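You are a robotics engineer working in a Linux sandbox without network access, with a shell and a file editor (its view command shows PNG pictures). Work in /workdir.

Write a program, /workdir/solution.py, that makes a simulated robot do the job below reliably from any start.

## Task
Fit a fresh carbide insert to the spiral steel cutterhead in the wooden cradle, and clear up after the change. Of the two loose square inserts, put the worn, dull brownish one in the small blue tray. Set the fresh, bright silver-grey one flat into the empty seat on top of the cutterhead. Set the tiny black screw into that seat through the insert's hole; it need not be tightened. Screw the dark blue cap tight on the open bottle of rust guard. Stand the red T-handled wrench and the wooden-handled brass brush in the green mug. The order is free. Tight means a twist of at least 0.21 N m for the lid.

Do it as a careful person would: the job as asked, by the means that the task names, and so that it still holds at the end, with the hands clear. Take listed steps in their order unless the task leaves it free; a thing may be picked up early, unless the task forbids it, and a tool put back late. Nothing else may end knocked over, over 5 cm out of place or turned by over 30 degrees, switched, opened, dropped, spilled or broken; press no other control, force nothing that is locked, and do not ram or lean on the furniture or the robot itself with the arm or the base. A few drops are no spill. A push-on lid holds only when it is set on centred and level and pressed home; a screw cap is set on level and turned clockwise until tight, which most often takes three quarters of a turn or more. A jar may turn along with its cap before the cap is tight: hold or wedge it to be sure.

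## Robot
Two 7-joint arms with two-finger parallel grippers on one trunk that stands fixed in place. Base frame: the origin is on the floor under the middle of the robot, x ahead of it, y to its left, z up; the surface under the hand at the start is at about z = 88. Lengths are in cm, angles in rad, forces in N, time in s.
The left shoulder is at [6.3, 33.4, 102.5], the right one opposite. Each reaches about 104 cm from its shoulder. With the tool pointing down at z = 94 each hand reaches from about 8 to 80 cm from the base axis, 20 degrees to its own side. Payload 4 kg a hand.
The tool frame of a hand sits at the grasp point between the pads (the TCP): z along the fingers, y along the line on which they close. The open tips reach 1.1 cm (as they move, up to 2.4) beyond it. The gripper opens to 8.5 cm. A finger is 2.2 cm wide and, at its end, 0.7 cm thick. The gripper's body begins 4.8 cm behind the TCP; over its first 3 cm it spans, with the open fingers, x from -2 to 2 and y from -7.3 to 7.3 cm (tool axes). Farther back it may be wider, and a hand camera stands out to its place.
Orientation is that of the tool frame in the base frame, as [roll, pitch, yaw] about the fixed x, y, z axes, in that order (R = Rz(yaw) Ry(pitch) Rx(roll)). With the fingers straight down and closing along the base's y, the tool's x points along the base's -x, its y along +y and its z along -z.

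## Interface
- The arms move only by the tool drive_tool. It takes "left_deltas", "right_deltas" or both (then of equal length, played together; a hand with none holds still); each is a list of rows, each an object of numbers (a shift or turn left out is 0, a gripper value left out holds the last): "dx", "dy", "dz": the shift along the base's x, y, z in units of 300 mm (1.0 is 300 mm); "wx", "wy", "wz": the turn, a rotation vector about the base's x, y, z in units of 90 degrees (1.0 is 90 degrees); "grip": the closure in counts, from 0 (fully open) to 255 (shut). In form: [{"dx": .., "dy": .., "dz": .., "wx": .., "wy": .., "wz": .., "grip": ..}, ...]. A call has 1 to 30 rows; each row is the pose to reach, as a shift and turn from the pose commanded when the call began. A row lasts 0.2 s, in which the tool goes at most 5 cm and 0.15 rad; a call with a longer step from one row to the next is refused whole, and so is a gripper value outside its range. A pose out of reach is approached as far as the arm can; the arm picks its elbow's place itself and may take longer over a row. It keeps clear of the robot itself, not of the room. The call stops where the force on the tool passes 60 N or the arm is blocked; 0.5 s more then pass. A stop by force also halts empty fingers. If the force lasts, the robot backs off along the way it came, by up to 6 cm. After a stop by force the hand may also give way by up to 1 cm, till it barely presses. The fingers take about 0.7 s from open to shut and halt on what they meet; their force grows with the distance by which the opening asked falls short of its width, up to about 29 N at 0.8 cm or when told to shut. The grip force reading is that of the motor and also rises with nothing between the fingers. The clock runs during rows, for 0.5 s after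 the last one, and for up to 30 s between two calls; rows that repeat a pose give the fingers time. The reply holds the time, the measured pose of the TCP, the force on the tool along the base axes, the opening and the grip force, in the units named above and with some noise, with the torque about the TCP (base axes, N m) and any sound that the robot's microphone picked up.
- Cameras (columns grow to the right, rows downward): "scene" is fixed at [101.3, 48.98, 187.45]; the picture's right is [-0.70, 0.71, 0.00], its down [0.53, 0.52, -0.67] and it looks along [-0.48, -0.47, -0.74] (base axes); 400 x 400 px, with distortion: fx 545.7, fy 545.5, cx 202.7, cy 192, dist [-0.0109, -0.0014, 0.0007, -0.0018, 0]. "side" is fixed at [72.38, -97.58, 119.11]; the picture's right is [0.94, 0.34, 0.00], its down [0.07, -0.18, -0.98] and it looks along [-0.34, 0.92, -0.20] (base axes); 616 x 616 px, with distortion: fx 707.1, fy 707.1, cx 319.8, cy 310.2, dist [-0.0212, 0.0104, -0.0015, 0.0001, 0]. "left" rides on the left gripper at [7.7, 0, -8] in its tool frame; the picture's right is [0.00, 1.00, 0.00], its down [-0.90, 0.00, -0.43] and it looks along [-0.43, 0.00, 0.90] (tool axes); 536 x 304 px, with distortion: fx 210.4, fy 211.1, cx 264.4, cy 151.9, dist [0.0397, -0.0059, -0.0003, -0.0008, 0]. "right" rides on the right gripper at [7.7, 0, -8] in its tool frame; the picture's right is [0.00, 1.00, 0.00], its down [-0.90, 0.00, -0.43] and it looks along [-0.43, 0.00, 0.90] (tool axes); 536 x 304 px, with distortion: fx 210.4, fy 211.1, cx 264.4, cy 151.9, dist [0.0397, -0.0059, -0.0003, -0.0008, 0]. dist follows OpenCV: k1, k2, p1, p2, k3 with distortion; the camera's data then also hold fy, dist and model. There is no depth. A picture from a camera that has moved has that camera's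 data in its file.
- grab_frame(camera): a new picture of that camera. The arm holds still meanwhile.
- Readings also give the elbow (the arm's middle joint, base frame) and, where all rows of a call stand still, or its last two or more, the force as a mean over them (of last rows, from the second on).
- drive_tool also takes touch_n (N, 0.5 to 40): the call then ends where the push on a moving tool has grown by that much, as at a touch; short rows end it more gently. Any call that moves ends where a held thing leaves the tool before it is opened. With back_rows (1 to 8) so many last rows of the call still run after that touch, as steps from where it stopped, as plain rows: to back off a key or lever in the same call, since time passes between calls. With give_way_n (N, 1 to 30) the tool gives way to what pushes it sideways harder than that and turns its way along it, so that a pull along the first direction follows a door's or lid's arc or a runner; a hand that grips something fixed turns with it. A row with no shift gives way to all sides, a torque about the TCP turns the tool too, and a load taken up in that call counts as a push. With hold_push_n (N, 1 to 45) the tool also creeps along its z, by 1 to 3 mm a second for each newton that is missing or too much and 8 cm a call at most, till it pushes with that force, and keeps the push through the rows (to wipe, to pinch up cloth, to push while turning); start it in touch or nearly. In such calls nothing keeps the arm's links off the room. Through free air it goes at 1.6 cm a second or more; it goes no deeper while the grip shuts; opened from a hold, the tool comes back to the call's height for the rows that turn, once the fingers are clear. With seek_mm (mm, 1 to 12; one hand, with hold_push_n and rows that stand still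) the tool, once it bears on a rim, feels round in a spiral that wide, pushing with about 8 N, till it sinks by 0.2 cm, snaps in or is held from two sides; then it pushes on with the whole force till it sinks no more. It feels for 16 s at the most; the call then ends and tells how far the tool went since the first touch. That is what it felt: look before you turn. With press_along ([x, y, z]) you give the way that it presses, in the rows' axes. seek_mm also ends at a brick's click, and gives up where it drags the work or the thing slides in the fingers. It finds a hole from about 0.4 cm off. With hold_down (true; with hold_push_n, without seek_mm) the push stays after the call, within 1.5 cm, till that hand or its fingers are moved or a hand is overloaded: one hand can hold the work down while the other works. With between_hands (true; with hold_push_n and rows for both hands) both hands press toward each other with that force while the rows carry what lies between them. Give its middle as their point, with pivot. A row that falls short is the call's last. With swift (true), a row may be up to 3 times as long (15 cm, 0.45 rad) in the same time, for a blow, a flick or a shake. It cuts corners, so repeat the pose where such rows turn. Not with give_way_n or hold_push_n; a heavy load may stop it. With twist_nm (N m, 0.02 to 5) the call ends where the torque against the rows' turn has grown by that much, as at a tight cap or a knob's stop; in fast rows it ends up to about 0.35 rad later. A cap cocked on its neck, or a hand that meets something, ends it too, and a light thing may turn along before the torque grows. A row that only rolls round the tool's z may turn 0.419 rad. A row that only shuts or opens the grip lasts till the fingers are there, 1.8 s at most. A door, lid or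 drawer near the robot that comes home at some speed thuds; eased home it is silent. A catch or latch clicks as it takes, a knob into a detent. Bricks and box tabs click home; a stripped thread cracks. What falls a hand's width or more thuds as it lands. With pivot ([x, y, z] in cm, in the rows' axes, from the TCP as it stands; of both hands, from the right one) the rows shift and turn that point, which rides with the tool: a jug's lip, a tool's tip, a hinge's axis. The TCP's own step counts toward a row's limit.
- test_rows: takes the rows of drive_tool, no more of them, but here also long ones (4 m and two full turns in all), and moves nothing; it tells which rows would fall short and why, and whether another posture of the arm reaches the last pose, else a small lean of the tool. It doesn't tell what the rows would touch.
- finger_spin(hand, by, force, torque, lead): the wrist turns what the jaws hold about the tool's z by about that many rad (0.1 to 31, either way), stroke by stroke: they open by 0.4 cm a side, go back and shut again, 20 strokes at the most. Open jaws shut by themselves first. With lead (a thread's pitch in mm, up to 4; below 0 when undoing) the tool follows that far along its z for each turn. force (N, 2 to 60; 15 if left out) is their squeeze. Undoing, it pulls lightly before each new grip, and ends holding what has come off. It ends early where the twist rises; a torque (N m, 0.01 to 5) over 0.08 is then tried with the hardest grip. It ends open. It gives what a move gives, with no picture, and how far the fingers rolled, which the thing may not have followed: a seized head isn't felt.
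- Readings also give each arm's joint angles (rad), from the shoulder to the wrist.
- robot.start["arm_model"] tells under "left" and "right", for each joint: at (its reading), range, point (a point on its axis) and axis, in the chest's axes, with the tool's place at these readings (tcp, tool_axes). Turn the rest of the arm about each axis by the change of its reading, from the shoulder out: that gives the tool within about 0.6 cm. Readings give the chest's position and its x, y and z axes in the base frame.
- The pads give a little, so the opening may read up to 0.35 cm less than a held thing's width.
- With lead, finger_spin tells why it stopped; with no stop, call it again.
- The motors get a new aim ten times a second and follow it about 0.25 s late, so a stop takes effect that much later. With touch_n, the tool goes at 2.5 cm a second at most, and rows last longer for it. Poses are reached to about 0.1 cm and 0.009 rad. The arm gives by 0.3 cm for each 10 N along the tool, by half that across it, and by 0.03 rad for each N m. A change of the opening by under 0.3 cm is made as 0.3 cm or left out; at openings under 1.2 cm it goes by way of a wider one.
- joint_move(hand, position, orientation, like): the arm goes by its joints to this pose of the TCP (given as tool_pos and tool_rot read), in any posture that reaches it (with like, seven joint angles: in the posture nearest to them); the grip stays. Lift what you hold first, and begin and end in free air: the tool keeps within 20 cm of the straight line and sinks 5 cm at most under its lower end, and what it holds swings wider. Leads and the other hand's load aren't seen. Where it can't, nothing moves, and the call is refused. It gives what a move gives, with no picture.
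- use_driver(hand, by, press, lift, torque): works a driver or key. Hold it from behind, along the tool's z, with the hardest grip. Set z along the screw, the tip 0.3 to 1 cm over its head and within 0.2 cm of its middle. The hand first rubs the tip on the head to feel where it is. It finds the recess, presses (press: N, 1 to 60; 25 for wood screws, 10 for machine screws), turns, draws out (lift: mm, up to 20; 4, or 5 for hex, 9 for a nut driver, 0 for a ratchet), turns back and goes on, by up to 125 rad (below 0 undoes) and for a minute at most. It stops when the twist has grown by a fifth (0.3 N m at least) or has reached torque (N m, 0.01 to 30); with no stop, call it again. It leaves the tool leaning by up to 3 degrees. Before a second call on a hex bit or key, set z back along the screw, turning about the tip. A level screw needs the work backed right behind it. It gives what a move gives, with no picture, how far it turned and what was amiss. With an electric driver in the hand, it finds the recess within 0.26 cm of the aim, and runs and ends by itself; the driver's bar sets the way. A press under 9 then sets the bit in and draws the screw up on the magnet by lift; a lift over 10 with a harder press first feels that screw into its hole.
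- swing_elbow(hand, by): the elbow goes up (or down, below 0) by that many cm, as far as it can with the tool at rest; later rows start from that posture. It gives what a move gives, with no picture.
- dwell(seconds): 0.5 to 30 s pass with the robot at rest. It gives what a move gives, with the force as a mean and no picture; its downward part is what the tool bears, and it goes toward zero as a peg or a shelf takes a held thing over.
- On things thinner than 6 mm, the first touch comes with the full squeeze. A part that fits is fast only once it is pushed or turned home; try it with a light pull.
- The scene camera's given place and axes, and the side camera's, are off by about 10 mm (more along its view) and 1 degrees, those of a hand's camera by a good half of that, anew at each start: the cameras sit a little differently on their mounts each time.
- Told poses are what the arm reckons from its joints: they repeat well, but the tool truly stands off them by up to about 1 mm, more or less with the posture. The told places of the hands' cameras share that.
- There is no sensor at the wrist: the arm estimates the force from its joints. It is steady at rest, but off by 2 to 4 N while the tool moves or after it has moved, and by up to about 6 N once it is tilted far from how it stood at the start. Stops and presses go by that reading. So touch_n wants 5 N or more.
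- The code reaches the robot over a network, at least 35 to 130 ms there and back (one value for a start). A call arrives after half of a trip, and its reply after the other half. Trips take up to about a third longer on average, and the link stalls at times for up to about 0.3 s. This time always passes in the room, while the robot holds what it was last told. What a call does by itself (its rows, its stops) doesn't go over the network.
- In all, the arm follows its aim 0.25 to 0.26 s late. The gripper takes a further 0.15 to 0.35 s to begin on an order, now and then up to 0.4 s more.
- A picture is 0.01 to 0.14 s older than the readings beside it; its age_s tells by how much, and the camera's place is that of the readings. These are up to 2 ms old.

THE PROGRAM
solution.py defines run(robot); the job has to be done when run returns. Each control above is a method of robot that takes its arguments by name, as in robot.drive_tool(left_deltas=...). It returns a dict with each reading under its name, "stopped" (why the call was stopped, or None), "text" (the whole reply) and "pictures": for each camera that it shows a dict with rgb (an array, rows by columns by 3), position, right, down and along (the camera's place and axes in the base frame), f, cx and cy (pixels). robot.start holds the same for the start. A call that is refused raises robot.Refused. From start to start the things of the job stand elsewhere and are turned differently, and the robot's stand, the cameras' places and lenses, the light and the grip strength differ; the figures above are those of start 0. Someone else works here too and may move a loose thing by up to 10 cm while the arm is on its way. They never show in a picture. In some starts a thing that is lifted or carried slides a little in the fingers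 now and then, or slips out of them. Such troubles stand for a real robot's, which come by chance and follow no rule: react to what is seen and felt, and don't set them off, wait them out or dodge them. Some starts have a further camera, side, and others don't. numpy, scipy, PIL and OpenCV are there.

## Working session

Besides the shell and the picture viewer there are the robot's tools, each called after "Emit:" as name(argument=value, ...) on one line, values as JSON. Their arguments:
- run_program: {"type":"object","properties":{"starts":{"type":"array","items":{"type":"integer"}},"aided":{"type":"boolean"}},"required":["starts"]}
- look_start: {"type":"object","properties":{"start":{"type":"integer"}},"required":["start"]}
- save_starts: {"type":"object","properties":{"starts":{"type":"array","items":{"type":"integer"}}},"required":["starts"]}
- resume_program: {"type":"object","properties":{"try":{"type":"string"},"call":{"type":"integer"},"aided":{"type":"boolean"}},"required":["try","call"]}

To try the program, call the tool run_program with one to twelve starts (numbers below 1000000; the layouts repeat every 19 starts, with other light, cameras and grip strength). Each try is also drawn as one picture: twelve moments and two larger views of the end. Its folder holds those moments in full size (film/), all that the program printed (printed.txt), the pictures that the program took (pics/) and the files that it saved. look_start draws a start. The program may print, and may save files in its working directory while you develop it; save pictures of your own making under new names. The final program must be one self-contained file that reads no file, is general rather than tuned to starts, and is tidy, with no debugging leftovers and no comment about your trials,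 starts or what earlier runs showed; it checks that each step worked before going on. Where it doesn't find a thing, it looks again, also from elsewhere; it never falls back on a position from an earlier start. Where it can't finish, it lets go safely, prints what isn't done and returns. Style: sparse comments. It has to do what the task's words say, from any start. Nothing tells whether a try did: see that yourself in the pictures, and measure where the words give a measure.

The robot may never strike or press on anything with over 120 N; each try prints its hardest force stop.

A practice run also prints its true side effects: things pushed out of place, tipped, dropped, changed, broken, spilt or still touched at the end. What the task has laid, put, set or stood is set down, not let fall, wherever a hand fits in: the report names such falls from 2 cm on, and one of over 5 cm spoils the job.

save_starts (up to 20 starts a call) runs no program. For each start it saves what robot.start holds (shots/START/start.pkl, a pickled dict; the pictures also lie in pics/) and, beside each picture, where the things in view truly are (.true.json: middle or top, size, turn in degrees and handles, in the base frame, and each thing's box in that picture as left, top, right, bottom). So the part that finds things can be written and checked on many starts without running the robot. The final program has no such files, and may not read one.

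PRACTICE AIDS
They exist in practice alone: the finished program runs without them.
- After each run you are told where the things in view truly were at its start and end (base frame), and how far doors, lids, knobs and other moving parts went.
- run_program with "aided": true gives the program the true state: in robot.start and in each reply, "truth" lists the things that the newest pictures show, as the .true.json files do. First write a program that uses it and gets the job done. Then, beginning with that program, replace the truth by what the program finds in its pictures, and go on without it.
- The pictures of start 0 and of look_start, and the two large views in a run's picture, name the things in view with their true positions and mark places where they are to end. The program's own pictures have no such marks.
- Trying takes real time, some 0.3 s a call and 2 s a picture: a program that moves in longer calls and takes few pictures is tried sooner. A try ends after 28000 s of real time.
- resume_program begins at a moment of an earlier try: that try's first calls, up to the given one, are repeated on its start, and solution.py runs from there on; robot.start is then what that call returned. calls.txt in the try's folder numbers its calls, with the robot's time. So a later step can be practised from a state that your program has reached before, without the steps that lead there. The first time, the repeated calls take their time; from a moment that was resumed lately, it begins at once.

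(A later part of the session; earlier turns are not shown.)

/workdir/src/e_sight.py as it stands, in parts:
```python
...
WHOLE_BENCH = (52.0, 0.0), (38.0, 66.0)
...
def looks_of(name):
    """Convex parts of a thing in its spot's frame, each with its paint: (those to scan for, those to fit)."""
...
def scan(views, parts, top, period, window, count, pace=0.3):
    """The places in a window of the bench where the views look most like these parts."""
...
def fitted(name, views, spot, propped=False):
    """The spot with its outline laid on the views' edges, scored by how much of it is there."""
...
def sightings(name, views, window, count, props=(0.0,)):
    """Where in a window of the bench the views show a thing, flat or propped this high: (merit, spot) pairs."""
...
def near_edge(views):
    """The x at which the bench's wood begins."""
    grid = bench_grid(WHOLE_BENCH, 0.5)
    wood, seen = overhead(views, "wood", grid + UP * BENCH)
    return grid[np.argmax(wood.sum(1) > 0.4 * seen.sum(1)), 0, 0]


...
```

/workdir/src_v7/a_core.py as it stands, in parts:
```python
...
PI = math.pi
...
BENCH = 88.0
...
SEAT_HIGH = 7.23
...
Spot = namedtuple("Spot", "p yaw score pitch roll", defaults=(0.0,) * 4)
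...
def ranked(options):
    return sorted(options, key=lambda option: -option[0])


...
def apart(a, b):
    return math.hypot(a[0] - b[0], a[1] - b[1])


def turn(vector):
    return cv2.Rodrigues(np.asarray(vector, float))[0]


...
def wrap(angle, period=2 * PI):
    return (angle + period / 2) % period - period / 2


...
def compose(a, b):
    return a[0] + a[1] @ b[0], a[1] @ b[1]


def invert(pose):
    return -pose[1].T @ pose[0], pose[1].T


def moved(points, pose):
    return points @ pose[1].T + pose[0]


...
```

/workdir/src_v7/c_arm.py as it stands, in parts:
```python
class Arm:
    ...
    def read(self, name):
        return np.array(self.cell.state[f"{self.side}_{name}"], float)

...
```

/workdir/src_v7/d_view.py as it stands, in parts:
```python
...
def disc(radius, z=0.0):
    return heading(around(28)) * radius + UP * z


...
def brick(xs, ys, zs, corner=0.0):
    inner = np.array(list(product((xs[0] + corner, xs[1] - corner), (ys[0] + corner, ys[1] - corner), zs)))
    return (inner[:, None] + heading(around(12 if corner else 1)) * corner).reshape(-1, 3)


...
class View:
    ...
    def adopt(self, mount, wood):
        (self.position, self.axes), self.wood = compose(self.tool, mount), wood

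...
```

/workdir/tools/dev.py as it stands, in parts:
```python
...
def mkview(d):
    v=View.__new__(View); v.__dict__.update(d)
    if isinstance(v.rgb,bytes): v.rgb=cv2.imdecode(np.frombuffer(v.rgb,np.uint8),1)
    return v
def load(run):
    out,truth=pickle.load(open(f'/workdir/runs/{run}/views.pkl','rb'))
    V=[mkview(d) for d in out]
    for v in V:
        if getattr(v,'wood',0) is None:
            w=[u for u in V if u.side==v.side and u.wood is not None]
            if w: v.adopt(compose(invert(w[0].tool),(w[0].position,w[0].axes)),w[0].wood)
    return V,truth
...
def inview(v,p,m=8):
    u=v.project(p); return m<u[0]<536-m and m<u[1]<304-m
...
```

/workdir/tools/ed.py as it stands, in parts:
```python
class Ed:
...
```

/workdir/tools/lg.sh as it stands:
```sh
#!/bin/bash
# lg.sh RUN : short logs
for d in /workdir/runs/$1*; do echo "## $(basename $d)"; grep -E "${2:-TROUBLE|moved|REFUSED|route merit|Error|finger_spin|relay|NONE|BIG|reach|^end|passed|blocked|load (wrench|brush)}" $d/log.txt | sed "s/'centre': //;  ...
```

```bash
cd /workdir/tools; cat > /tmp/t.py <<'E'
exec(open('/workdir/tools/dev.py').read())
base=looks_of('seat')[0]
var={'dark':base,'soot':[base[0]]+[('soot',c) for _,c in base[1:]],'steel3':[base[0]]*3+base[1:],'edgy':base+[('edgy',base[0][1])]*2}
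for run in ['060_start128','060_start127','059_start104','060_start130','060_start122','057_start88','060_start125','058_start101','056_start75']:
    V,T=load(run); vs=V[:12]
    k=[Spot(*v.spots['seat']) for v in V if 'seat' in v.spots][-1]
    out=[]
    for nm,parts in var.items():
        ss=scan(vs,parts,BENCH+SEAT_HIGH,PI,WHOLE_BENCH,40)
        r=[i for i,s in enumerate(ss) if apart(s.p,k.p)<0.8]; f=[s for s in ss if apart(s.p,k.p)>0.8][0]
        out.append(f"{nm} rank {r[:1]} {ss[r[0]].score/f.score if r else 0:.2f} ({f.p[0]:.0f},{f.p[1]:.0f})")
    print(run,'edge',near_edge(vs),' | '.join(out))
E
python /tmp/t.py
```

```text
060_start128 edge 23.0 dark rank [] 0.00 (25,32) | soot rank [0] 1.11 (53,10) | steel3 rank [0] 1.14 (54,6) | edgy rank [] 0.00 (25,15)
060_start127 edge 23.0 dark rank [0] 1.18 (25,20) | soot rank [0] 1.57 (25,21) | steel3 rank [0] 1.64 (52,5) | edgy rank [9] 0.80 (25,21)
059_start104 edge 23.0 dark rank [0] 1.07 (46,36) | soot rank [0] 1.30 (54,6) | steel3 rank [0] 1.31 (54,6) | edgy rank [] 0.00 (55,11)
060_start130 edge 23.0 dark rank [0] 1.73 (52,5) | soot rank [0] 1.85 (52,5) | steel3 rank [0] 1.66 (52,5) | edgy rank [1] 0.95 (52,5)
060_start122 edge 18.0 dark rank [0] 1.97 (47,5) | soot rank [0] 1.94 (47,5) | steel3 rank [0] 1.78 (47,5) | edgy rank [0] 1.06 (47,5)
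057_start88 edge 23.0 dark rank [0] 1.78 (25,-24) | soot rank [0] 2.09 (52,10) | steel3 rank [0] 1.80 (52,10) | edgy rank [0] 1.06 (25,-8)
060_start125 edge 18.0 dark rank [0] 1.92 (47,15) | soot rank [0] 1.81 (47,15) | steel3 rank [0] 1.76 (47,15) | edgy rank [1] 1.00 (42,51)
058_start101 edge 23.0 dark rank [0] 1.56 (25,42) | soot rank [0] 2.40 (52,10) | steel3 rank [0] 2.03 (53,15) | edgy rank [1] 0.97 (25,25)
056_start75 edge 23.0 dark rank [0] 1.84 (52,10) | soot rank [0] 1.92 (52,10) | steel3 rank [0] 1.74 (52,10) | edgy rank [0] 1.08 (46,47)
```

```bash
cd /workdir/tools; cat > /tmp/e.py <<'E'
from ed import Ed
R=Ed('e_sight.py')
R('''    heads = [("dark", moved(disc(0.45, 3.2), (np.array([0, 1.98 * k, -2.975]), turn([0, 0.226 * k, 0]))) @ helix)
             for k in (-3, -2, -1, 1, 2, 3)]
    return [("steel", brick((-3, 3), (-7.3, 7.3), (-3.0, -2.0)) @ helix)] + heads[:5], heads
''','''    body = "steel", brick((-3, 3), (-7.3, 7.3), (-3.0, -2.0)) @ helix
    heads = [moved(disc(0.45, 3.2), (np.array([0, 1.98 * k, -2.975]), turn([0, 0.226 * k, 0]))) @ helix
             for k in (-3, -2, -1, 1, 2, 3)]
    return [body] + [("soot", head) for head in heads[:5]], [("dark", head) for head in heads]
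''')
R('"seat": 0.8,','"seat": 0.72,')
E
PYTHONPATH=. python /tmp/e.py; cat > /tmp/t.py <<'E'
exec(open('/workdir/tools/dev.py').read())
runs=[os.path.basename(d) for d in sorted(glob.glob('/workdir/runs/05[6-9]_*')+glob.glob('/workdir/runs/060_*'))]
for run in runs[int(sys.argv[1])::2]:
    raw,T=pickle.load(open(f'/workdir/runs/{run}/views.pkl','rb'))
    V=[mkview(x) for x in raw[:40]]
    for v in V:
        if v.wood is None:
            w=[u for u in V if u.side==v.side and u.wood is not None]; v.adopt(compose(invert(w[0].tool),(w[0].position,w[0].axes)),w[0].wood)
    k=[Spot(*x['spots']['seat']) for x in raw if 'seat' in x['spots']][-1]
    f=ranked(sightings('seat',V[:12],WHOLE_BENCH,12))
    good=[m for m,s in f if apart(s.p,k.p)<0.5]; bad=[(round(m,3),round(s.score,2),round(apart(s.p,k.p),1)) for m,s in f if apart(s.p,k.p)>=0.5]
    if not good or bad or f[0][1].score<0.88: print(run,np.round(good[:1],3),f and round(f[0][1].score,2),bad[:3],flush=True)
E
(python /tmp/t.py 0 > /tmp/o0 & python /tmp/t.py 1 > /tmp/o1; wait); cat /tmp/o0 /tmp/o1
```

```text
056_start77 [0.249] 0.96 [(0.081, 0.77, 30.9)]Traceback (most recent call last):
  File "/tmp/t.py", line 8, in <module>
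    w=[u for u in V if u.side==v.side and u.wood is not None]; v.adopt(compose(invert(w[0].tool),(w[0].position,w[0].axes)),w[0].wood)
                                                                                      ~^^^
IndexError: list index out of range
Traceback (most recent call last):
  File "/tmp/t.py", line 8, in <module>
    w=[u for u in V if u.side==v.side and u.wood is not None]; v.adopt(compose(invert(w[0].tool),(w[0].position,w[0].axes)),w[0].wood)
                                                                                      ~^^^
IndexError: list index out of range
```

```bash
cd /workdir/tools; sed -i 's/V=\[mkview(x) for x in raw\[:40\]\]/V=load(run)[0][:12]/' /tmp/t.py; python - <<'E'
s=open('/tmp/t.py').read()
a=s.index("    for v in V:"); b=s.index("    k=[")
s=s[:a]+"    if any(v.wood is None for v in V): print(run,'skip'); continue\n"+s[b:]
open('/tmp/t.py','w').write(s)
E
(python /tmp/t.py 0 > /tmp/o0 & python /tmp/t.py 1 > /tmp/o1; wait); cat /tmp/o0 /tmp/o1
```

```text
058_start104 [0.124] 0.83 []
059_start117 [0.148] 0.85 []
060_start121 [0.302] 0.96 [(0.08, 0.74, 29.9)]
060_start127 [0.232] 0.86 [(0.096, 0.74, 36.7), (0.09, 0.72, 34.1)]
060_start129 [0.312] 0.94 [(0.069, 0.73, 35.3)]
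056_start77 [0.249] 0.96 [(0.081, 0.77, 30.9)]
058_start109 [0.269] 0.97 [(0.068, 0.74, 1.2)]
059_start104 [0.135] 0.83 []
060_start128 [0.085] 0.75 []
```

```bash
cd /workdir; tools/build.sh src/x_dev.py; python -c "import solution"
```

```text
1998 solution.py
```

Emit:
run_program(starts=[130,128,125,131,132,133,134,135,136,137,138,139], aided=true)

```text
start 130: the program ran to its end; ended at 527 s after 247 calls; force stops 0; side effects: none; picture: runs/061_start130/film.png
truly, at the start (base frame, cm): worn carbide insert middle [26.6, -7.3, 88.1], turned -178.0 degrees; insert tray middle [43.6, -12.1, 88.8], turned 94.0 degrees; carbide insert middle [35.0, -19.6, 88.1], turned 84.0 degrees; top insert seat top [52.9, 7.0, 95.2], turned -108.0 degrees; insert screw middle [44.0, -1.4, 88.4], turned -109.0 degrees; rust guard bottle middle [25.0, -40.1, 96.1], turned 8.0 degrees; star wrench middle [64.2, -18.6, 88.9], turned -163.0 degrees; mug top [32.5, 25.1, 88.7], turned 33.0 degrees; brass brush middle [61.1, 6.9, 88.9], turned -87.0 degrees; helical cutterhead middle [52.9, 8.0, 92.3], turned -90.0 degrees; cutterhead cradle middle [52.9, 7.0, 90.3], turned -90.0 degrees; lid middle [30.0, -25.0, 88.8], turned -90.0 degrees; mug middle [34.0, 26.1, 92.7], turned 33.0 degrees; bench dog middle [68.4, 11.9, 89.1], turned -10.0 degrees; bench dog middle [69.2, -4.1, 89.1], turned 5.0 degrees; polishing block middle [53.4, -26.0, 89.6], turned -5.0 degrees
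truly, at the end (base frame, cm): worn carbide insert middle [51.5, -13.7, 88.5], turned 97.0 degrees; insert tray middle [51.4, -13.7, 88.8], turned 97.0 degrees; carbide insert middle [53.0, 7.1, 95.4], turned 162.0 degrees; top insert seat top [52.9, 7.0, 95.2], turned -108.0 degrees; insert screw middle [52.9, 7.0, 95.5], turned -55.0 degrees; rust guard bottle middle [25.0, -40.2, 96.1], turned 9.0 degrees; star wrench middle [31.8, 25.2, 94.6], turned 179.0 degrees; mug top [32.5, 25.1, 88.7], turned 33.0 degrees; brass brush middle [33.9, 25.3, 98.7], turned 154.0 degrees; lid middle [25.0, -40.2, 103.9], turned 1.0 degrees; beech blank middle [32.4, -63.0, 90.0], turned -85.0 degrees; wax tin lid middle [45.4, -65.0, 91.6], turned -90.0 degrees; wax tin middle [45.4, -65.0, 89.9], turned -90.0 degrees; pine board middle [41.5, 74.0, 89.4], turned -90.0 degrees; sanding block middle [53.4, -55.0, 89.5], turned -5.0 degrees; low-angle block plane middle [58.4, 63.5, 90.6], turned -86.0 degrees
the worn slipped out
all done

start 128: the program ran to its end; ended at 587 s after 279 calls; force stops 0; side effects: none; picture: runs/061_start128/film.png
truly, at the start (base frame, cm): worn carbide insert middle [33.8, -7.9, 88.1], turned 175.0 degrees; insert tray middle [50.5, -13.9, 88.8], turned -169.0 degrees; carbide insert middle [35.0, -37.5, 88.1], turned 43.0 degrees; top insert seat top [52.9, 7.0, 95.2], turned -108.0 degrees; insert screw middle [31.8, -8.9, 88.4], turned -147.0 degrees; rust guard bottle middle [36.3, -48.8, 96.1], turned -80.0 degrees; star wrench middle [70.7, -23.6, 88.9], turned 22.0 degrees; mug top [36.8, 25.6, 88.7], turned -172.0 degrees; brass brush middle [61.1, 6.9, 88.9], turned -87.0 degrees; helical cutterhead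 middle [52.9, 8.0, 92.3], turned -90.0 degrees; mug middle [35.0, 25.3, 92.7], turned -172.0 degrees; cutterhead cradle middle [52.9, 7.0, 90.3], turned -90.0 degrees; lid middle [30.0, -25.0, 88.8], turned -90.0 degrees; bench dog middle [68.4, 11.9, 89.1], turned -10.0 degrees; waterstone middle [52.4, 36.0, 89.8], turned -90.0 degrees; polishing block middle [53.4, -26.0, 89.6], turned -5.0 degrees
truly, at the end (base frame, cm): worn carbide insert middle [50.4, -14.1, 88.5], turned -169.0 degrees; insert tray middle [50.5, -14.0, 88.8], turned -169.0 degrees; carbide insert middle [53.0, 7.0, 95.4], turned 71.0 degrees; top insert seat top [53.0, 7.0, 95.2], turned -108.0 degrees; insert screw middle [53.0, 7.0, 95.5], turned -95.0 degrees; rust guard bottle middle [36.4, -48.7, 96.1], turned -76.0 degrees; star wrench middle [36.8, 26.2, 94.3], turned 89.0 degrees; mug top [36.8, 25.6, 88.7], turned -172.0 degrees; brass brush middle [35.3, 24.1, 98.7], turned 14.0 degrees; lid middle [36.4, -48.7, 103.9], turned -40.0 degrees; beech blank middle [32.4, -63.0, 90.0], turned -85.0 degrees; wax tin lid middle [45.4, -65.0, 91.6], turned -90.0 degrees; wax tin middle [45.4, -65.0, 89.9], turned -90.0 degrees; sanding block middle [53.4, -55.0, 89.5], turned -5.0 degrees; beeswax puck middle [56.4, -67.0, 89.1], turned -90.0 degrees; mug middle [35.0, 25.3, 92.7], turned -172.0 degrees
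all done

start 125: the program ran to its end; ended at 476 s after 208 calls; force stops 0; side effects: none; picture: runs/061_start125/film.png
truly, at the start (base frame, cm): worn carbide insert middle [39.8, -5.7, 88.1], turned -79.0 degrees; insert tray middle [59.5, -6.9, 88.8], turned 148.0 degrees; carbide insert middle [41.0, -9.5, 88.1], turned 176.0 degrees; top insert seat top [47.9, 17.0, 95.2], turned -108.0 degrees; insert screw middle [48.4, -4.0, 88.4], turned 1.0 degrees; rust guard bottle middle [27.4, -37.8, 96.1], turned -112.0 degrees; star wrench middle [76.7, -12.3, 88.9], turned -73.0 degrees; mug top [32.2, 33.7, 88.7], turned -110.0 degrees; brass brush middle [56.1, 16.9, 88.9], turned -87.0 degrees; polishing block middle [48.4, -16.0, 89.6], turned -5.0 degrees; helical cutterhead middle [47.9, 18.0, 92.3], turned -90.0 degrees; walnut panel middle [50.9, -29.0, 88.9], turned -90.0 degrees; lid middle [25.0, -15.0, 88.8], turned -90.0 degrees; cutterhead cradle middle [47.9, 17.0, 90.3], turned -90.0 degrees; mug middle [31.6, 32.0, 92.7], turned -110.0 degrees; sanding block middle [48.4, -45.0, 89.5], turned -5.0 degrees
truly, at the end (base frame, cm): worn carbide insert middle [59.5, -6.9, 88.5], turned -31.0 degrees; insert tray middle [59.5, -6.9, 88.8], turned 148.0 degrees; top insert seat top [48.0, 17.0, 95.2], turned -108.0 degrees; rust guard bottle middle [27.4, -37.8, 96.1], turned -112.0 degrees; star wrench middle [31.5, 33.6, 94.3], turned -166.0 degrees; mug top [32.2, 33.7, 88.7], turned -110.0 degrees; brass brush middle [33.4, 34.3, 98.7], turned 38.0 degrees; lid middle [27.4, -37.8, 103.9], turned 91.0 degrees; wax tin lid middle [40.4, -55.0, 91.6], turned -90.0 degrees; beech blank middle [27.4, -53.0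, 90.0], turned -85.0 degrees; wax tin middle [40.4, -55.0, 89.9], turned -90.0 degrees; wooden mallet middle [39.4, -71.0, 91.0], turned 2.0 degrees; waterstone middle [47.4, 46.0, 89.8], turned -90.0 degrees; mug middle [31.6, 32.0, 92.7], turned -110.0 degrees; beeswax puck middle [51.4, -57.0, 89.1], turned -90.0 degrees; sanding block middle [48.4, -45.0, 89.5], turned -5.0 degrees
all done

start 131: the program ran to its end; ended at 563 s after 254 calls; force stops 0; side effects: none; picture: runs/061_start131/film.png
truly, at the start (base frame, cm): worn carbide insert middle [39.5, 3.2, 88.1], turned 137.0 degrees; insert tray middle [48.6, -11.0, 88.8], turned 66.0 degrees; carbide insert middle [52.3, -31.6, 88.1], turned -131.0 degrees; top insert seat top [57.9, 12.0, 95.2], turned -108.0 degrees; insert screw middle [29.6, 13.8, 88.4], turned -162.0 degrees; rust guard bottle middle [39.6, -33.2, 96.1], turned -13.0 degrees; star wrench middle [78.6, -17.7, 88.9], turned 146.0 degrees; mug top [32.1, 26.1, 88.7], turned 99.0 degrees; brass brush middle [66.1, 11.9, 88.9], turned -87.0 degrees; mug middle [31.8, 27.9, 92.7], turned 99.0 degrees; lid middle [35.0, -20.0, 88.8], turned -90.0 degrees; helical cutterhead middle [57.9, 13.0, 92.3], turned -90.0 degrees; cutterhead cradle middle [57.9, 12.0, 90.3], turned -90.0 degrees; polishing block middle [58.4, -21.0, 89.6], turned -5.0 degrees; waterstone middle [57.4, 41.0, 89.8], turned -90.0 degrees; walnut panel middle [60.9, -34.0, 88.9], turned -90.0 degrees
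truly, at the end (base frame, cm): worn carbide insert middle [48.6, -11.0, 88.5], turned -114.0 degrees; insert tray middle [48.6, -11.0, 88.8], turned 66.0 degrees; carbide insert middle [58.0, 12.0, 95.4], turned -19.0 degrees; top insert seat top [57.9, 12.0, 95.2], turned -108.0 degrees; insert screw middle [57.9, 12.0, 95.5], turned -101.0 degrees; rust guard bottle middle [39.3, -33.2, 96.1], turned -14.0 degrees; star wrench middle [31.1, 26.3, 94.3], turned 179.0 degrees; mug top [32.1, 26.1, 88.7], turned 99.0 degrees; brass brush middle [33.5, 26.0, 98.7], turned 1.0 degrees; lid middle [39.3, -33.2, 103.8], turned -45.0 degrees; beech blank middle [37.4, -58.0, 90.0], turned -85.0 degrees; wax tin lid middle [50.4, -60.0, 91.6], turned -90.0 degrees; wax tin middle [50.4, -60.0, 89.9], turned -90.0 degrees; pine board middle [46.4, 79.0, 89.4], turned -90.0 degrees; mug middle [31.8, 27.9, 92.7], turned 99.0 degrees; sanding block middle [58.4, -50.0, 89.5], turned -5.0 degrees
all done

start 132: the program ran to its end; ended at 520 s after 232 calls; force stops 0; side effects: none; picture: runs/061_start132/film.png
truly, at the start (base frame, cm): worn carbide insert middle [47.2, -24.6, 88.1], turned -91.0 degrees; insert tray middle [39.7, -7.9, 88.8], turned 86.0 degrees; carbide insert middle [27.6, -11.9, 88.1], turned 82.0 degrees; top insert seat top [52.9, 12.0, 95.2], turned -108.0 degrees; insert screw middle [25.4, 20.3, 88.4], turned 74.0 degrees; rust guard bottle middle [48.5, -8.8, 96.1], turned 70.0 degrees; star wrench middle [66.5, -15.2, 88.9], turned 85.0 degrees; mug top [33.7, 16.1, 88.7], turned -3.0 degrees; brass brush middle [61.1, 11.9, 88.9], turned -87.0 degrees; mug middle [35.5, 16.0, 92.7], turned -3.0 degrees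; lid middle [30.0, -20.0, 88.8], turned -90.0 degrees; helical cutterhead middle [52.9, 13.0, 92.3], turned -90.0 degrees; cutterhead cradle middle [52.9, 12.0, 90.3], turned -90.0 degrees; polishing block middle [53.4, -21.0, 89.6], turned -5.0 degrees; walnut panel middle [55.9, -34.0, 88.9], turned -90.0 degrees; waterstone middle [52.4, 41.0, 89.8], turned -90.0 degrees
truly, at the end (base frame, cm): worn carbide insert middle [39.7, -7.8, 88.5], turned 41.0 degrees; insert tray middle [39.7, -7.9, 88.8], turned 86.0 degrees; carbide insert middle [52.9, 12.0, 95.4], turned 161.0 degrees; top insert seat top [52.9, 12.0, 95.2], turned -108.0 degrees; insert screw middle [52.9, 12.0, 95.5], turned -144.0 degrees; rust guard bottle middle [48.5, -8.8, 96.1], turned 69.0 degrees; star wrench middle [33.5, 16.9, 94.3], turned 167.0 degrees; mug top [33.7, 16.1, 88.7], turned -3.0 degrees; brass brush middle [35.1, 15.7, 98.7], turned -10.0 degrees; beech blank middle [32.4, -58.0, 90.0], turned -85.0 degrees; wax tin lid middle [45.4, -60.0, 91.6], turned -90.0 degrees; wax tin middle [45.4, -60.0, 89.9], turned -90.0 degrees; pine board middle [41.5, 79.0, 89.4], turned -90.0 degrees; sanding block middle [53.4, -50.0, 89.5], turned -5.0 degrees; wooden mallet middle [44.4, -76.0, 91.0], turned 2.0 degrees; beeswax puck middle [56.4, -62.0, 89.1], turned -90.0 degrees
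all done

start 133: the program ran to its end; ended at 512 s after 236 calls; force stops 0; side effects: none; picture: runs/061_start133/film.png
truly, at the start (base frame, cm): worn carbide insert middle [44.7, -28.6, 88.1], turned 27.0 degrees; insert tray middle [50.5, -13.4, 88.8], turned -170.0 degrees; carbide insert middle [44.2, -38.1, 88.1], turned 96.0 degrees; top insert seat top [52.9, 7.0, 95.2], turned -108.0 degrees; insert screw middle [46.1, -19.1, 88.4], turned 157.0 degrees; rust guard bottle middle [35.7, -49.0, 96.1], turned 50.0 degrees; star wrench middle [65.6, -16.4, 88.9], turned -129.0 degrees; mug top [33.8, 3.9, 88.7], turned 60.0 degrees; brass brush middle [61.1, 6.9, 88.9], turned -87.0 degrees; helical cutterhead middle [52.9, 8.0, 92.3], turned -90.0 degrees; mug middle [34.7, 5.5, 92.7], turned 60.0 degrees; cutterhead cradle middle [52.9, 7.0, 90.3], turned -90.0 degrees; polishing block middle [53.4, -26.0, 89.6], turned -5.0 degrees; lid middle [30.0, -25.0, 88.8], turned -90.0 degrees; walnut panel middle [55.9, -39.0, 88.9], turned -90.0 degrees; sanding block middle [53.4, -55.0, 89.5], turned -5.0 degrees
truly, at the end (base frame, cm): worn carbide insert middle [50.4, -13.3, 88.5], turned -35.0 degrees; insert tray middle [50.5, -13.4, 88.8], turned -170.0 degrees; carbide insert middle [52.9, 6.9, 95.4], turned 163.0 degrees; top insert seat top [52.9, 7.0, 95.2], turned -108.0 degrees; insert screw middle [52.9, 7.0, 95.5], turned 161.0 degrees; rust guard bottle middle [35.5, -48.9, 96.1], turned 48.0 degrees; star wrench middle [33.1, 3.6, 94.3], turned -152.0 degrees; mug top [33.8, 3.9, 88.7], turned 60.0 degrees; brass brush middle [35.3, 4.5, 98.7], turned -29.0 degrees; lid middle [35.5, -48.9, 103.9],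 turned -103.0 degrees; beech blank middle [32.4, -63.0, 90.0], turned -85.0 degrees; wax tin lid middle [45.4, -65.0, 91.6], turned -90.0 degrees; wax tin middle [45.4, -65.0, 89.9], turned -90.0 degrees; pine board middle [41.4, 74.0, 89.4], turned -90.0 degrees; sanding block middle [53.4, -55.0, 89.5], turned -5.0 degrees; beeswax puck middle [56.4, -67.0, 89.1], turned -90.0 degrees
the cap slipped out
all done

start 134: the program ran to its end; ended at 477 s after 224 calls; force stops 0; side effects: none; picture: runs/061_start134/film.png
truly, at the start (base frame, cm): worn carbide insert middle [28.7, -27.8, 88.1], turned 154.0 degrees; insert tray middle [34.5, -3.0, 88.8], turned 115.0 degrees; carbide insert middle [29.6, -10.8, 88.1], turned 68.0 degrees; top insert seat top [52.9, 12.0, 95.2], turned -108.0 degrees; insert screw middle [28.8, 25.2, 88.4], turned -129.0 degrees; rust guard bottle middle [44.6, -24.7, 96.1], turned -12.0 degrees; star wrench middle [80.0, -13.2, 88.9], turned -78.0 degrees; mug top [38.2, 44.1, 88.7], turned 47.0 degrees; brass brush middle [61.1, 11.9, 88.9], turned -87.0 degrees; lid middle [30.0, -20.0, 88.8], turned -90.0 degrees; helical cutterhead middle [52.9, 13.0, 92.3], turned -90.0 degrees; cutterhead cradle middle [52.9, 12.0, 90.3], turned -90.0 degrees; polishing block middle [53.4, -21.0, 89.6], turned -5.0 degrees; walnut panel middle [55.9, -34.0, 88.9], turned -90.0 degrees; mug middle [39.4, 45.4, 92.7], turned 47.0 degrees; bench dog middle [68.4, 16.9, 89.1], turned -10.0 degrees
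truly, at the end (base frame, cm): worn carbide insert middle [34.5, -3.0, 88.5], turned 25.0 degrees; insert tray middle [34.5, -3.0, 88.8], turned 115.0 degrees; carbide insert middle [52.9, 12.0, 95.4], turned 72.0 degrees; top insert seat top [52.9, 12.0, 95.2], turned -108.0 degrees; rust guard bottle middle [44.7, -24.6, 96.1], turned -14.0 degrees; star wrench middle [38.9, 44.1, 94.3], turned 1.0 degrees; mug top [38.2, 44.1, 88.7], turned 47.0 degrees; brass brush middle [35.9, 44.0, 98.6], turned 45.0 degrees; beech blank middle [32.4, -58.0, 90.0], turned -85.0 degrees; mug middle [39.4, 45.4, 92.7], turned 47.0 degrees; wax tin lid middle [45.4, -60.0, 91.6], turned -90.0 degrees; wax tin middle [45.4, -60.0, 89.9], turned -90.0 degrees; lid middle [44.7, -24.6, 103.9], turned 121.0 degrees; pine board middle [41.5, 79.0, 89.4], turned -90.0 degrees; sanding block middle [53.4, -50.0, 89.5], turned -5.0 degrees; wooden mallet middle [44.4, -76.0, 91.0], turned 2.0 degrees
all done

start 135: the program ran to its end; ended at 621 s after 268 calls; force stops 0; side effects: none; picture: runs/061_start135/film.png
truly, at the start (base frame, cm): worn carbide insert middle [31.0, 19.6, 88.1], turned 140.0 degrees; insert tray middle [52.1, -3.2, 88.8], turned 179.0 degrees; carbide insert middle [39.9, -11.5, 88.1], turned 64.0 degrees; top insert seat top [52.9, 22.0, 95.2], turned -108.0 degrees; insert screw middle [50.4, 2.4, 88.4], turned 20.0 degrees; rust guard bottle middle [26.3, -17.6, 96.1], turned -30.0 degrees; star wrench middle [78.1, -0.1, 88.9], turned 164.0 degrees; mug top [32.8, 12.2, 88.7], turned -179.0 degrees; brass brush middle [61.1, 21.9, 88.9], turned -87.0 degrees; lid middle [30.0, -10.0, 88.8], turned -90.0 degrees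; mug middle [31.0, 12.2, 92.7], turned -179.0 degrees; polishing block middle [53.4, -11.0, 89.6], turned -5.0 degrees; helical cutterhead middle [52.9, 23.0, 92.3], turned -90.0 degrees; walnut panel middle [55.9, -24.0, 88.9], turned -90.0 degrees; cutterhead cradle middle [52.9, 22.0, 90.3], turned -90.0 degrees; sanding block middle [53.4, -40.0, 89.5], turned -5.0 degrees
truly, at the end (base frame, cm): worn carbide insert middle [52.0, -3.1, 88.5], turned -46.0 degrees; insert tray middle [52.1, -3.2, 88.8], turned 179.0 degrees; carbide insert middle [52.9, 22.0, 95.4], turned 162.0 degrees; top insert seat top [52.9, 22.0, 95.2], turned -108.0 degrees; insert screw middle [52.9, 22.0, 95.5], turned -150.0 degrees; rust guard bottle middle [26.2, -17.5, 96.1], turned -31.0 degrees; star wrench middle [32.0, 12.7, 94.3], turned 149.0 degrees; mug top [32.8, 12.2, 88.7], turned -179.0 degrees; brass brush middle [33.9, 11.3, 98.7], turned 114.0 degrees; beech blank middle [32.4, -48.0, 90.0], turned -85.0 degrees; wax tin lid middle [45.4, -50.0, 91.6], turned -90.0 degrees; wax tin middle [45.4, -50.0, 89.9], turned -90.0 degrees; wooden mallet middle [44.4, -66.0, 91.0], turned 2.0 degrees; waterstone middle [52.4, 51.0, 89.8], turned -90.0 degrees; beeswax puck middle [56.4, -52.0, 89.1], turned -90.0 degrees; lid middle [26.2, -17.5, 103.9], turned 158.0 degrees
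the worn slipped out
all done

start 136: the program ran to its end; ended at 478 s after 212 calls; force stops 0; side effects: none; picture: runs/061_start136/film.png
truly, at the start (base frame, cm): worn carbide insert middle [37.2, -33.9, 88.1], turned -165.0 degrees; insert tray middle [48.5, -15.0, 88.8], turned -1.0 degrees; carbide insert middle [46.1, -25.9, 88.1], turned 54.0 degrees; top insert seat top [52.9, 7.0, 95.2], turned -108.0 degrees; insert screw middle [44.0, 15.2, 88.4], turned 19.0 degrees; rust guard bottle middle [37.3, -47.3, 96.1], turned -96.0 degrees; star wrench middle [76.0, -16.7, 88.9], turned -111.0 degrees; mug top [34.3, 27.4, 88.7], turned -98.0 degrees; brass brush middle [61.1, 6.9, 88.9], turned -87.0 degrees; helical cutterhead middle [52.9, 8.0, 92.3], turned -90.0 degrees; mug middle [34.1, 25.6, 92.7], turned -98.0 degrees; cutterhead cradle middle [52.9, 7.0, 90.3], turned -90.0 degrees; lid middle [30.0, -25.0, 88.8], turned -90.0 degrees; polishing block middle [53.4, -26.0, 89.6], turned -5.0 degrees; walnut panel middle [55.9, -39.0, 88.9], turned -90.0 degrees; bench dog middle [68.4, 11.9, 89.1], turned -10.0 degrees
truly, at the end (base frame, cm): worn carbide insert middle [48.5, -15.0, 88.5], turned 180.0 degrees; insert tray middle [48.5, -15.0, 88.8], turned 0.0 degrees; carbide insert middle [52.9, 7.0, 95.4], turned -18.0 degrees; top insert seat top [52.9, 7.0, 95.2], turned -108.0 degrees; insert screw middle [52.9, 7.0, 95.5], turned 90.0 degrees; rust guard bottle middle [37.3, -47.3, 96.1], turned -96.0 degrees; star wrench middle [33.5, 27.3, 94.3], turned 180.0 degrees; mug top [34.3, 27.4, 88.7], turned -98.0 degrees; brass brush middle [34.6, 26.5, 98.6], turned 11.0 degrees; lid middle [37.3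, -47.3, 103.9], turned -45.0 degrees; beech blank middle [32.4, -63.0, 90.0], turned -85.0 degrees; wax tin lid middle [45.4, -65.0, 91.6], turned -90.0 degrees; wax tin middle [45.4, -65.0, 89.9], turned -90.0 degrees; sanding block middle [53.4, -55.0, 89.5], turned -5.0 degrees; mug middle [34.1, 25.6, 92.7], turned -98.0 degrees; beeswax puck middle [56.4, -67.0, 89.1], turned -90.0 degrees
all done

start 137: the program ran to its end; ended at 500 s after 237 calls; force stops 0; side effects: none; picture: runs/061_start137/film.png
truly, at the start (base frame, cm): worn carbide insert middle [33.7, 5.4, 88.1], turned 66.0 degrees; insert tray middle [24.9, 3.7, 88.8], turned -116.0 degrees; carbide insert middle [40.5, -26.4, 88.1], turned -25.0 degrees; top insert seat top [47.9, 17.0, 95.2], turned -108.0 degrees; insert screw middle [32.3, 20.2, 88.4], turned 158.0 degrees; rust guard bottle middle [22.4, -30.3, 96.1], turned 144.0 degrees; star wrench middle [70.5, -6.0, 88.9], turned -12.0 degrees; mug top [30.0, 48.2, 88.7], turned 65.0 degrees; brass brush middle [56.1, 16.9, 88.9], turned -87.0 degrees; helical cutterhead middle [47.9, 18.0, 92.3], turned -90.0 degrees; cutterhead cradle middle [47.9, 17.0, 90.3], turned -90.0 degrees; lid middle [25.0, -15.0, 88.8], turned -90.0 degrees; waterstone middle [47.4, 46.0, 89.8], turned -90.0 degrees; bench dog middle [63.4, 21.9, 89.1], turned -10.0 degrees; polishing block middle [48.4, -16.0, 89.6], turned -5.0 degrees; mug middle [30.8, 49.8, 92.7], turned 65.0 degrees
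truly, at the end (base frame, cm): worn carbide insert middle [24.9, 3.6, 88.5], turned 64.0 degrees; insert tray middle [24.9, 3.7, 88.8], turned -116.0 degrees; carbide insert middle [48.0, 17.0, 95.4], turned 162.0 degrees; top insert seat top [47.9, 17.0, 95.2], turned -108.0 degrees; rust guard bottle middle [22.3, -30.3, 96.1], turned 144.0 degrees; star wrench middle [30.8, 48.5, 94.3], turned 16.0 degrees; mug top [30.0, 48.2, 88.7], turned 65.0 degrees; brass brush middle [28.5, 48.3, 98.7], turned 54.0 degrees; mug middle [30.8, 49.8, 92.7], turned 65.0 degrees; wax tin lid middle [40.4, -55.0, 91.6], turned -90.0 degrees; beech blank middle [27.4, -53.0, 90.0], turned -85.0 degrees; lid middle [22.3, -30.3, 103.9], turned 1.0 degrees; wax tin middle [40.4, -55.0, 89.9], turned -90.0 degrees; wooden mallet middle [39.4, -71.0, 91.0], turned 2.0 degrees; waterstone middle [47.4, 46.0, 89.8], turned -90.0 degrees; beeswax puck middle [51.4, -57.0, 89.1], turned -90.0 degrees
all done

start 138: the program ran to its end; ended at 543 s after 257 calls; force stops 0; side effects: none; picture: runs/061_start138/film.png
truly, at the start (base frame, cm): worn carbide insert middle [41.7, -23.2, 88.1], turned 82.0 degrees; insert tray middle [43.5, -13.9, 88.8], turned -86.0 degrees; carbide insert middle [58.0, -17.4, 88.1], turned 152.0 degrees; top insert seat top [52.9, 2.0, 95.2], turned -108.0 degrees; insert screw middle [34.3, -30.5, 88.4], turned 27.0 degrees; rust guard bottle middle [33.7, -40.1, 96.1], turned 55.0 degrees; star wrench middle [72.7, -23.3, 88.9], turned 159.0 degrees; mug top [28.2, 32.4, 88.7], turned -11.0 degrees; brass brush middle [61.1, 1.9, 88.9], turned -87.0 degrees; helical cutterhead middle [52.9, 3.0, 92.3], turned -90.0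 degrees; cutterhead cradle middle [52.9, 2.0, 90.3], turned -90.0 degrees; bench dog middle [68.4, 6.9, 89.1], turned -10.0 degrees; lid middle [30.0, -30.0, 88.8], turned -90.0 degrees; waterstone middle [52.4, 31.0, 89.8], turned -90.0 degrees; bench dog middle [69.2, -9.1, 89.1], turned 5.0 degrees; mug middle [30.0, 32.1, 92.7], turned -11.0 degrees
truly, at the end (base frame, cm): worn carbide insert middle [43.5, -13.9, 88.5], turned 139.0 degrees; insert tray middle [43.5, -13.9, 88.8], turned -86.0 degrees; carbide insert middle [53.0, 2.0, 95.4], turned -18.0 degrees; top insert seat top [52.9, 2.0, 95.2], turned -108.0 degrees; insert screw middle [52.9, 2.0, 95.5], turned -89.0 degrees; rust guard bottle middle [33.8, -40.2, 96.1], turned 57.0 degrees; star wrench middle [27.3, 32.0, 94.3], turned -167.0 degrees; mug top [28.2, 32.4, 88.7], turned -11.0 degrees; brass brush middle [30.5, 31.7, 98.6], turned 149.0 degrees; lid middle [33.8, -40.2, 103.8], turned 91.0 degrees; beech blank middle [32.4, -68.0, 90.0], turned -85.0 degrees; pine board middle [41.5, 69.0, 89.4], turned -90.0 degrees; mug middle [30.0, 32.1, 92.7], turned -11.0 degrees; sanding block middle [53.4, -60.0, 89.5], turned -5.0 degrees; pegged joint middle [33.5, 84.0, 90.2], turned -90.0 degrees; low-angle block plane middle [58.4, 58.5, 90.6], turned -86.0 degrees
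truly, parts that move: walnut peg slides from 0 (shut) to 20 (open) mm: 0 at the start, 0 to 0 on the way, 0 at the end
the worn slipped out
all done

start 139: the program ran to its end; ended at 506 s after 225 calls; force stops 0; side effects: none; picture: runs/061_start139/film.png
truly, at the start (base frame, cm): worn carbide insert middle [39.3, -25.0, 88.1], turned -77.0 degrees; insert tray middle [37.5, -1.6, 88.8], turned -176.0 degrees; carbide insert middle [38.4, -9.9, 88.1], turned 54.0 degrees; top insert seat top [52.9, 12.0, 95.2], turned -108.0 degrees; insert screw middle [44.9, 1.2, 88.4], turned -106.0 degrees; rust guard bottle middle [43.2, -18.6, 96.1], turned 169.0 degrees; star wrench middle [68.8, -8.9, 88.9], turned -93.0 degrees; mug top [31.4, 28.2, 88.7], turned -21.0 degrees; brass brush middle [61.1, 11.9, 88.9], turned -87.0 degrees; helical cutterhead middle [52.9, 13.0, 92.3], turned -90.0 degrees; mug middle [33.1, 27.5, 92.7], turned -21.0 degrees; lid middle [30.0, -20.0, 88.8], turned -90.0 degrees; cutterhead cradle middle [52.9, 12.0, 90.3], turned -90.0 degrees; polishing block middle [53.4, -21.0, 89.6], turned -5.0 degrees; walnut panel middle [55.9, -34.0, 88.9], turned -90.0 degrees; bench dog middle [68.4, 16.9, 89.1], turned -10.0 degrees
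truly, at the end (base frame, cm): worn carbide insert middle [37.5, -1.6, 88.5], turned 5.0 degrees; insert tray middle [37.5, -1.6, 88.8], turned -175.0 degrees; carbide insert middle [53.0, 12.0, 95.4], turned 72.0 degrees; top insert seat top [52.9, 12.0, 95.2], turned -108.0 degrees; insert screw middle [52.9, 12.0, 95.5], turned -27.0 degrees; rust guard bottle middle [43.2, -18.6, 96.1], turned 169.0 degrees; star wrench middle [30.6, 27.9, 94.3], turned -165.0 degrees; mug top [31.4, 28.2, 88.7], turned -21.0 degrees; brass brush middle [32.7, 28.2, 98.7], turned 155.0 degrees; beech blank middle [32.4, -58.0, 90.0], turned -85.0 degrees; wax tin lid middle [45.4, -60.0, 91.6], turned -90.0 degrees; wax tin middle [45.4, -60.0, 89.9], turned -90.0 degrees; sanding block middle [53.4, -50.0, 89.5], turned -5.0 degrees; pine board middle [41.5, 79.0, 89.4], turned -90.0 degrees; mug middle [33.1, 27.5, 92.7], turned -21.0 degrees; wooden mallet middle [44.4, -76.0, 91.0], turned 2.0 degrees
all done
```

```bash
cd /workdir; tools/lg.sh 061 "TROUBLE|moved|REFUSED|Error|NONE|BIG|reach|leant|route merit" 150; echo; grep -h "TROUBLE in" runs/0[4-6]*/log.txt | sed 's/ *TROUBLE in //' | sort | uniq -c | sort -rn | head -40
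```

```text
## 061_start125
  route merit left -9.09 [ 29.7  57.4 122. ] yaw 46 lean 0 -> [ 17.3  25.5 108.5] yaw 30 lean 66
## 061_start128
  locate seat 12 NONE true {yaw: -108.0} cpu 4.36
  route merit left -0.07 [ 36.3 -38.6  99.4] yaw -90 lean 66 -> [33.7 -7.8 95.9] yaw -7 lean 0
  sight wrench v54 NONE true {[71.4, -32.0, 88.9], yaw: 25.0, tilt: 1, z: [87.8, 90.0]}
  sight wrench v60 score 0.91 at [ 69.2 -14.8  89. ] ypr [-91.   0.   0.] err [-0.05  0.52  0.02] -0 tilt 1 z [87.8, 90.0] BIG
  sight wrench v61 score 0.86 at [ 69.2 -14.7  89. ] ypr [-92.   0.   0.] err [-0.06  0.62  0.02] -1 tilt 1 z [87.8, 90.0] BIG
## 061_start130
  TROUBLE in take the worn slipped out
  locate worn 2 NONE true {[26.5, -6.6, 88.1], yaw: 179.0, tilt: 0, z: [88.0, 88.2]} cpu 0.51
   !! moved insert tray [43.6, -12.1, 88.8] -> [48.1, -13.0, 88.8] yaw 94.0 96.0 tilt 0
   !! moved insert tray [48.1, -13.0, 88.8] -> [51.4, -13.7, 88.8] yaw 96.0 97.0 tilt 0
  locate tray 1 NONE true {[51.4, -13.7, 88.8], yaw: 97.0, tilt: 0, z: [88.0, 89.6]} cpu 0.07
  sight tray v28 NONE true {[51.4, -13.7, 88.8], yaw: 97.0, tilt: 0, z: [88.0, 89.6]}
## 061_start131
   !! moved rust guard bottle [39.6, -33.2, 96.1] -> [39.3, -33.2, 96.2] yaw -13.0 -14.0 tilt 0
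## 061_start132
  route merit left -0.1 [ 30.1 -20.   93.6] yaw 45 lean 0 -> [ 48.5  -8.8 113.3] yaw 45 lean 0
  route merit right -7.1 [ 29.7 -57.3 122. ] yaw -46 lean 0 -> [39.7 -3.8 99.5] yaw -30 lean 66
   !! moved star wrench [33.0, 17.0, 94.3] -> [33.5, 16.9, 94.3] yaw 165.0 167.0 tilt 58
## 061_start133
  TROUBLE in take the cap slipped out
  sight brush v54 NONE true {[62.2, 0.2, 88.9], yaw: -88.0, tilt: 90, z: [88.0, 89.8]}
## 061_start134
  route merit left -0.52 [ 29.7  57.4 122.1] yaw 46 lean 0 -> [ 34.9 -22.1  99.5] yaw -15 lean 66
## 061_start135
  TROUBLE in take the worn slipped out
  route merit left -1.31 [61.  25.8 93.6] yaw 98 lean 39 -> [ 31.6  11.1 114. ] yaw 30 lean 53
  route merit left -1.31 [61.  25.8 93.6] yaw 98 lean 39 -> [ 31.6  11.1 114. ] yaw 30 lean 53
   REFUSED joint_move joint_move was refused: it found no way there; nothing moved
  route merit left -0.4 [ 52.1  24.1 122.1] yaw 98 lean 39 -> [ 43.2  40.6 124. ] yaw 11 lean 0
## 061_start136
  route merit left -6.57 [ 29.7  57.5 122. ] yaw 46 lean 0 -> [ 22.5  20.9 113.6] yaw 30 lean 46
## 061_start137
## 061_start138
  TROUBLE in take the worn slipped out
  locate worn 1 NONE true {[37.0, -16.6, 88.1], yaw: 85.0, tilt: 0, z: [88.0, 88.3]} cpu 0.24
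  sight worn v25 NONE true {[37.0, -16.6, 88.1], yaw: 85.0, tilt: 0, z: [88.0, 88.3]}
  route merit left -11.33 [ 29.7  57.4 122. ] yaw 46 lean 0 -> [ 13.7  23.6 108.4] yaw 30 lean 66
## 061_start139

     11 take the screw slipped out
      8 take no way to get at the worn
      8 approach no way to get at the worn
      7 take the worn slipped out
      7 take the fresh slipped out
      7 take no way to get at the brush
      7 approach no way to get at the brush
      6 relay_spot no place to hand the screw on
      6 find the screw is nowhere to be seen
      4 take the wrench slipped out
      3 take the cap slipped out
      2 take the brush slipped out
      2 find the brush is nowhere to be seen
      1 take the seat is nowhere to be seen
      1 take the screw is nowhere to be seen
      1 take the brush is nowhere to be seen
      1 take no way to get at the screw
      1 inspect_screw the screw is nowhere to be seen
      1 find the seat is nowhere to be seen
      1 confirm the screw is not where it was set
      1 approach the seat is nowhere to be seen
      1 approach the screw is nowhere to be seen
      1 approach the brush is nowhere to be seen
      1 approach no way to get at the screw
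```

```bash
cd /workdir/tools; cat verify.py; python verify.py 061
```

```text
import sys,glob,os,re,cv2,numpy as np
runs=[d for p in sys.argv[1:] for d in sorted(glob.glob(f'/workdir/runs/{p}*'),key=lambda d:(d.split('_')[0],int(d.split('start')[1])))]
tiles=[]
for d in runs:
    calls=[l.split()[-1] for l in open(d+'/calls.txt') if re.match(r'\d+ ',l)]
    pics=sorted((p for p in glob.glob(d+'/pics/*.png') if not os.path.basename(p).startswith('000')),key=lambda p:int(os.path.basename(p).split('_')[0]))
    spins=[i for i,c in enumerate(calls) if c=='finger_spin']
    after=lambda i:cv2.imread(pics[calls[:i].count('grab_frame')])
    first=[i for i in spins if 'grab_frame' not in calls[spins[0]:i]][-1]
    cap=cv2.resize(after(first)[20:220,164:364],(160,160),interpolation=cv2.INTER_AREA)
    screw=cv2.resize(after(spins[-1])[105:205,214:314],(160,160),interpolation=cv2.INTER_CUBIC)
    end=cv2.resize(cv2.imread(sorted(glob.glob(d+'/film/*.png'))[-1])[40:360,40:360],(320,320))
    t=np.hstack([np.vstack([cap,screw]),end]); cv2.putText(t,os.path.basename(d),(165,14),0,0.5,(0,255,255),1); tiles.append(t)
while len(tiles)%4: tiles.append(tiles[0]*0)
cv2.imwrite('/workdir/view/a.png',np.vstack([np.hstack(tiles[i:i+4]) for i in range(0,len(tiles),4)]))
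```

```bash
cd /workdir/tools; cat > /tmp/t.py <<'E'
exec(open('/workdir/tools/dev.py').read())
V,T=load('061_start128'); vs=V[:12]
k=[Spot(*v.spots['seat']) for v in V if 'seat' in v.spots][-1]
print(k)
for i,s in enumerate(scan(vs,looks_of('seat')[0],BENCH+SEAT_HIGH,PI,WHOLE_BENCH,4)):
    f=fitted('seat',vs,s._replace(yaw=wrap(s.yaw,PI))); print(s.p,round(s.yaw,2),round(s.score,3),f.p,round(f.score,2))
for i,v in enumerate(V[:24]):
    if inview(v,k.p): f=fitted('seat',[v],k); print(i,v.side,np.round(v.position),np.round(f.p-k.p,2),round(f.score,2))
for i in (0,1,3,6,7,9):
    v=V[i]; print(v.side,v.opening,np.round(compose(invert(v.tool),(v.position,v.axes))[0],2))
E
python /tmp/t.py; grep -E "calibrated|sight seat|sight (cap|worn|fresh)" ../runs/061_start128/log.txt
```

```text
Spot(p=array([52.967,  6.915, 95.23 ]), yaw=np.float64(-0.31055858931434244), score=0.967741935483871, pitch=np.float64(0.0), roll=np.float64(0.0))
[52.908  7.108 95.23 ] 2.83 0.139 [52.873  7.014 95.23 ] 0.71
[53.508  5.308 95.23 ] 2.83 0.137 [53.548  5.53  95.23 ] 0.43
[53.208 10.408 95.23 ] 2.83 0.131 [53.094 10.416 95.23 ] 0.45
[46.308 42.808 95.23 ] 0.0 0.125 [46.17  42.616 95.23 ] 0.49
3 left [ 62.  16. 121.] [-0.01 -0.02  0.  ] 1.0
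4 left [ 36.   5. 121.] [-0.05 -0.06  0.  ] 0.94
5 left [ 60.  -4. 121.] [0.15 0.04 0.  ] 1.0
10 right [ 36.  -5. 120.] [-0.12  0.42  0.  ] 0.94
11 right [ 60.   3. 120.] [-0.37  0.43  0.  ] 1.0
15 left [ 52.  21. 121.] [ 0.04 -0.06  0.  ] 1.0
16 left [ 26.   9. 121.] [-0.   -0.04  0.  ] 0.94
17 left [ 50.   1. 121.] [ 0.19 -0.02  0.  ] 0.89
22 right [ 26.   1. 121.] [-0.08  0.28  0.  ] 0.95
23 right [ 50.   9. 121.] [-0.25  0.33  0.  ] 1.0
left 8.52 [ 7.42  0.2  -8.34]
left 8.52 [ 7.42  0.2  -8.34]
left 2.28 [ 7.42  0.2  -8.34]
right 8.52 [ 6.95 -0.05 -7.63]
right 8.52 [ 6.95 -0.05 -7.63]
right 2.28 [ 6.95 -0.05 -7.63]
  calibrated left 1.0 wood [5.21 0.37 0.02]
  calibrated right 1.0 wood [5.24 0.36 0.02]
  sight cap v24 score 1.00 at [ 30.  -24.9] yaw 0 err [0.   0.13] 0
  sight cap v25 score 1.00 at [ 30.  -24.9] yaw 0 err [-0.04  0.12] 0
  sight worn v31 score 0.71 at [33.8 -8. ] yaw 84 err [ 0.01 -0.08] -1
  sight worn v32 score 0.88 at [33.8 -8. ] yaw 83 err [-0.   -0.09] -2
  sight fresh v36 score 0.96 at [ 35.  -37.4] yaw 43 err [-0.04  0.14] 0
  sight fresh v37 score 0.91 at [ 35.  -37.4] yaw 43 err [-0.04  0.12] -0
  sight seat v39 score 1.00 at [52.7  7.1] yaw -18 err [-0.27  0.12] -0
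  sight seat v41 score 0.99 at [52.7  7.1] yaw -18 err [-0.24  0.08] -0
  sight seat v50 score 0.99 at [53.   6.9] yaw -18 err [ 0.04 -0.09] 0
  sight seat v52 score 0.97 at [53.   6.9] yaw -18 err [ 0.03 -0.09] 0
```

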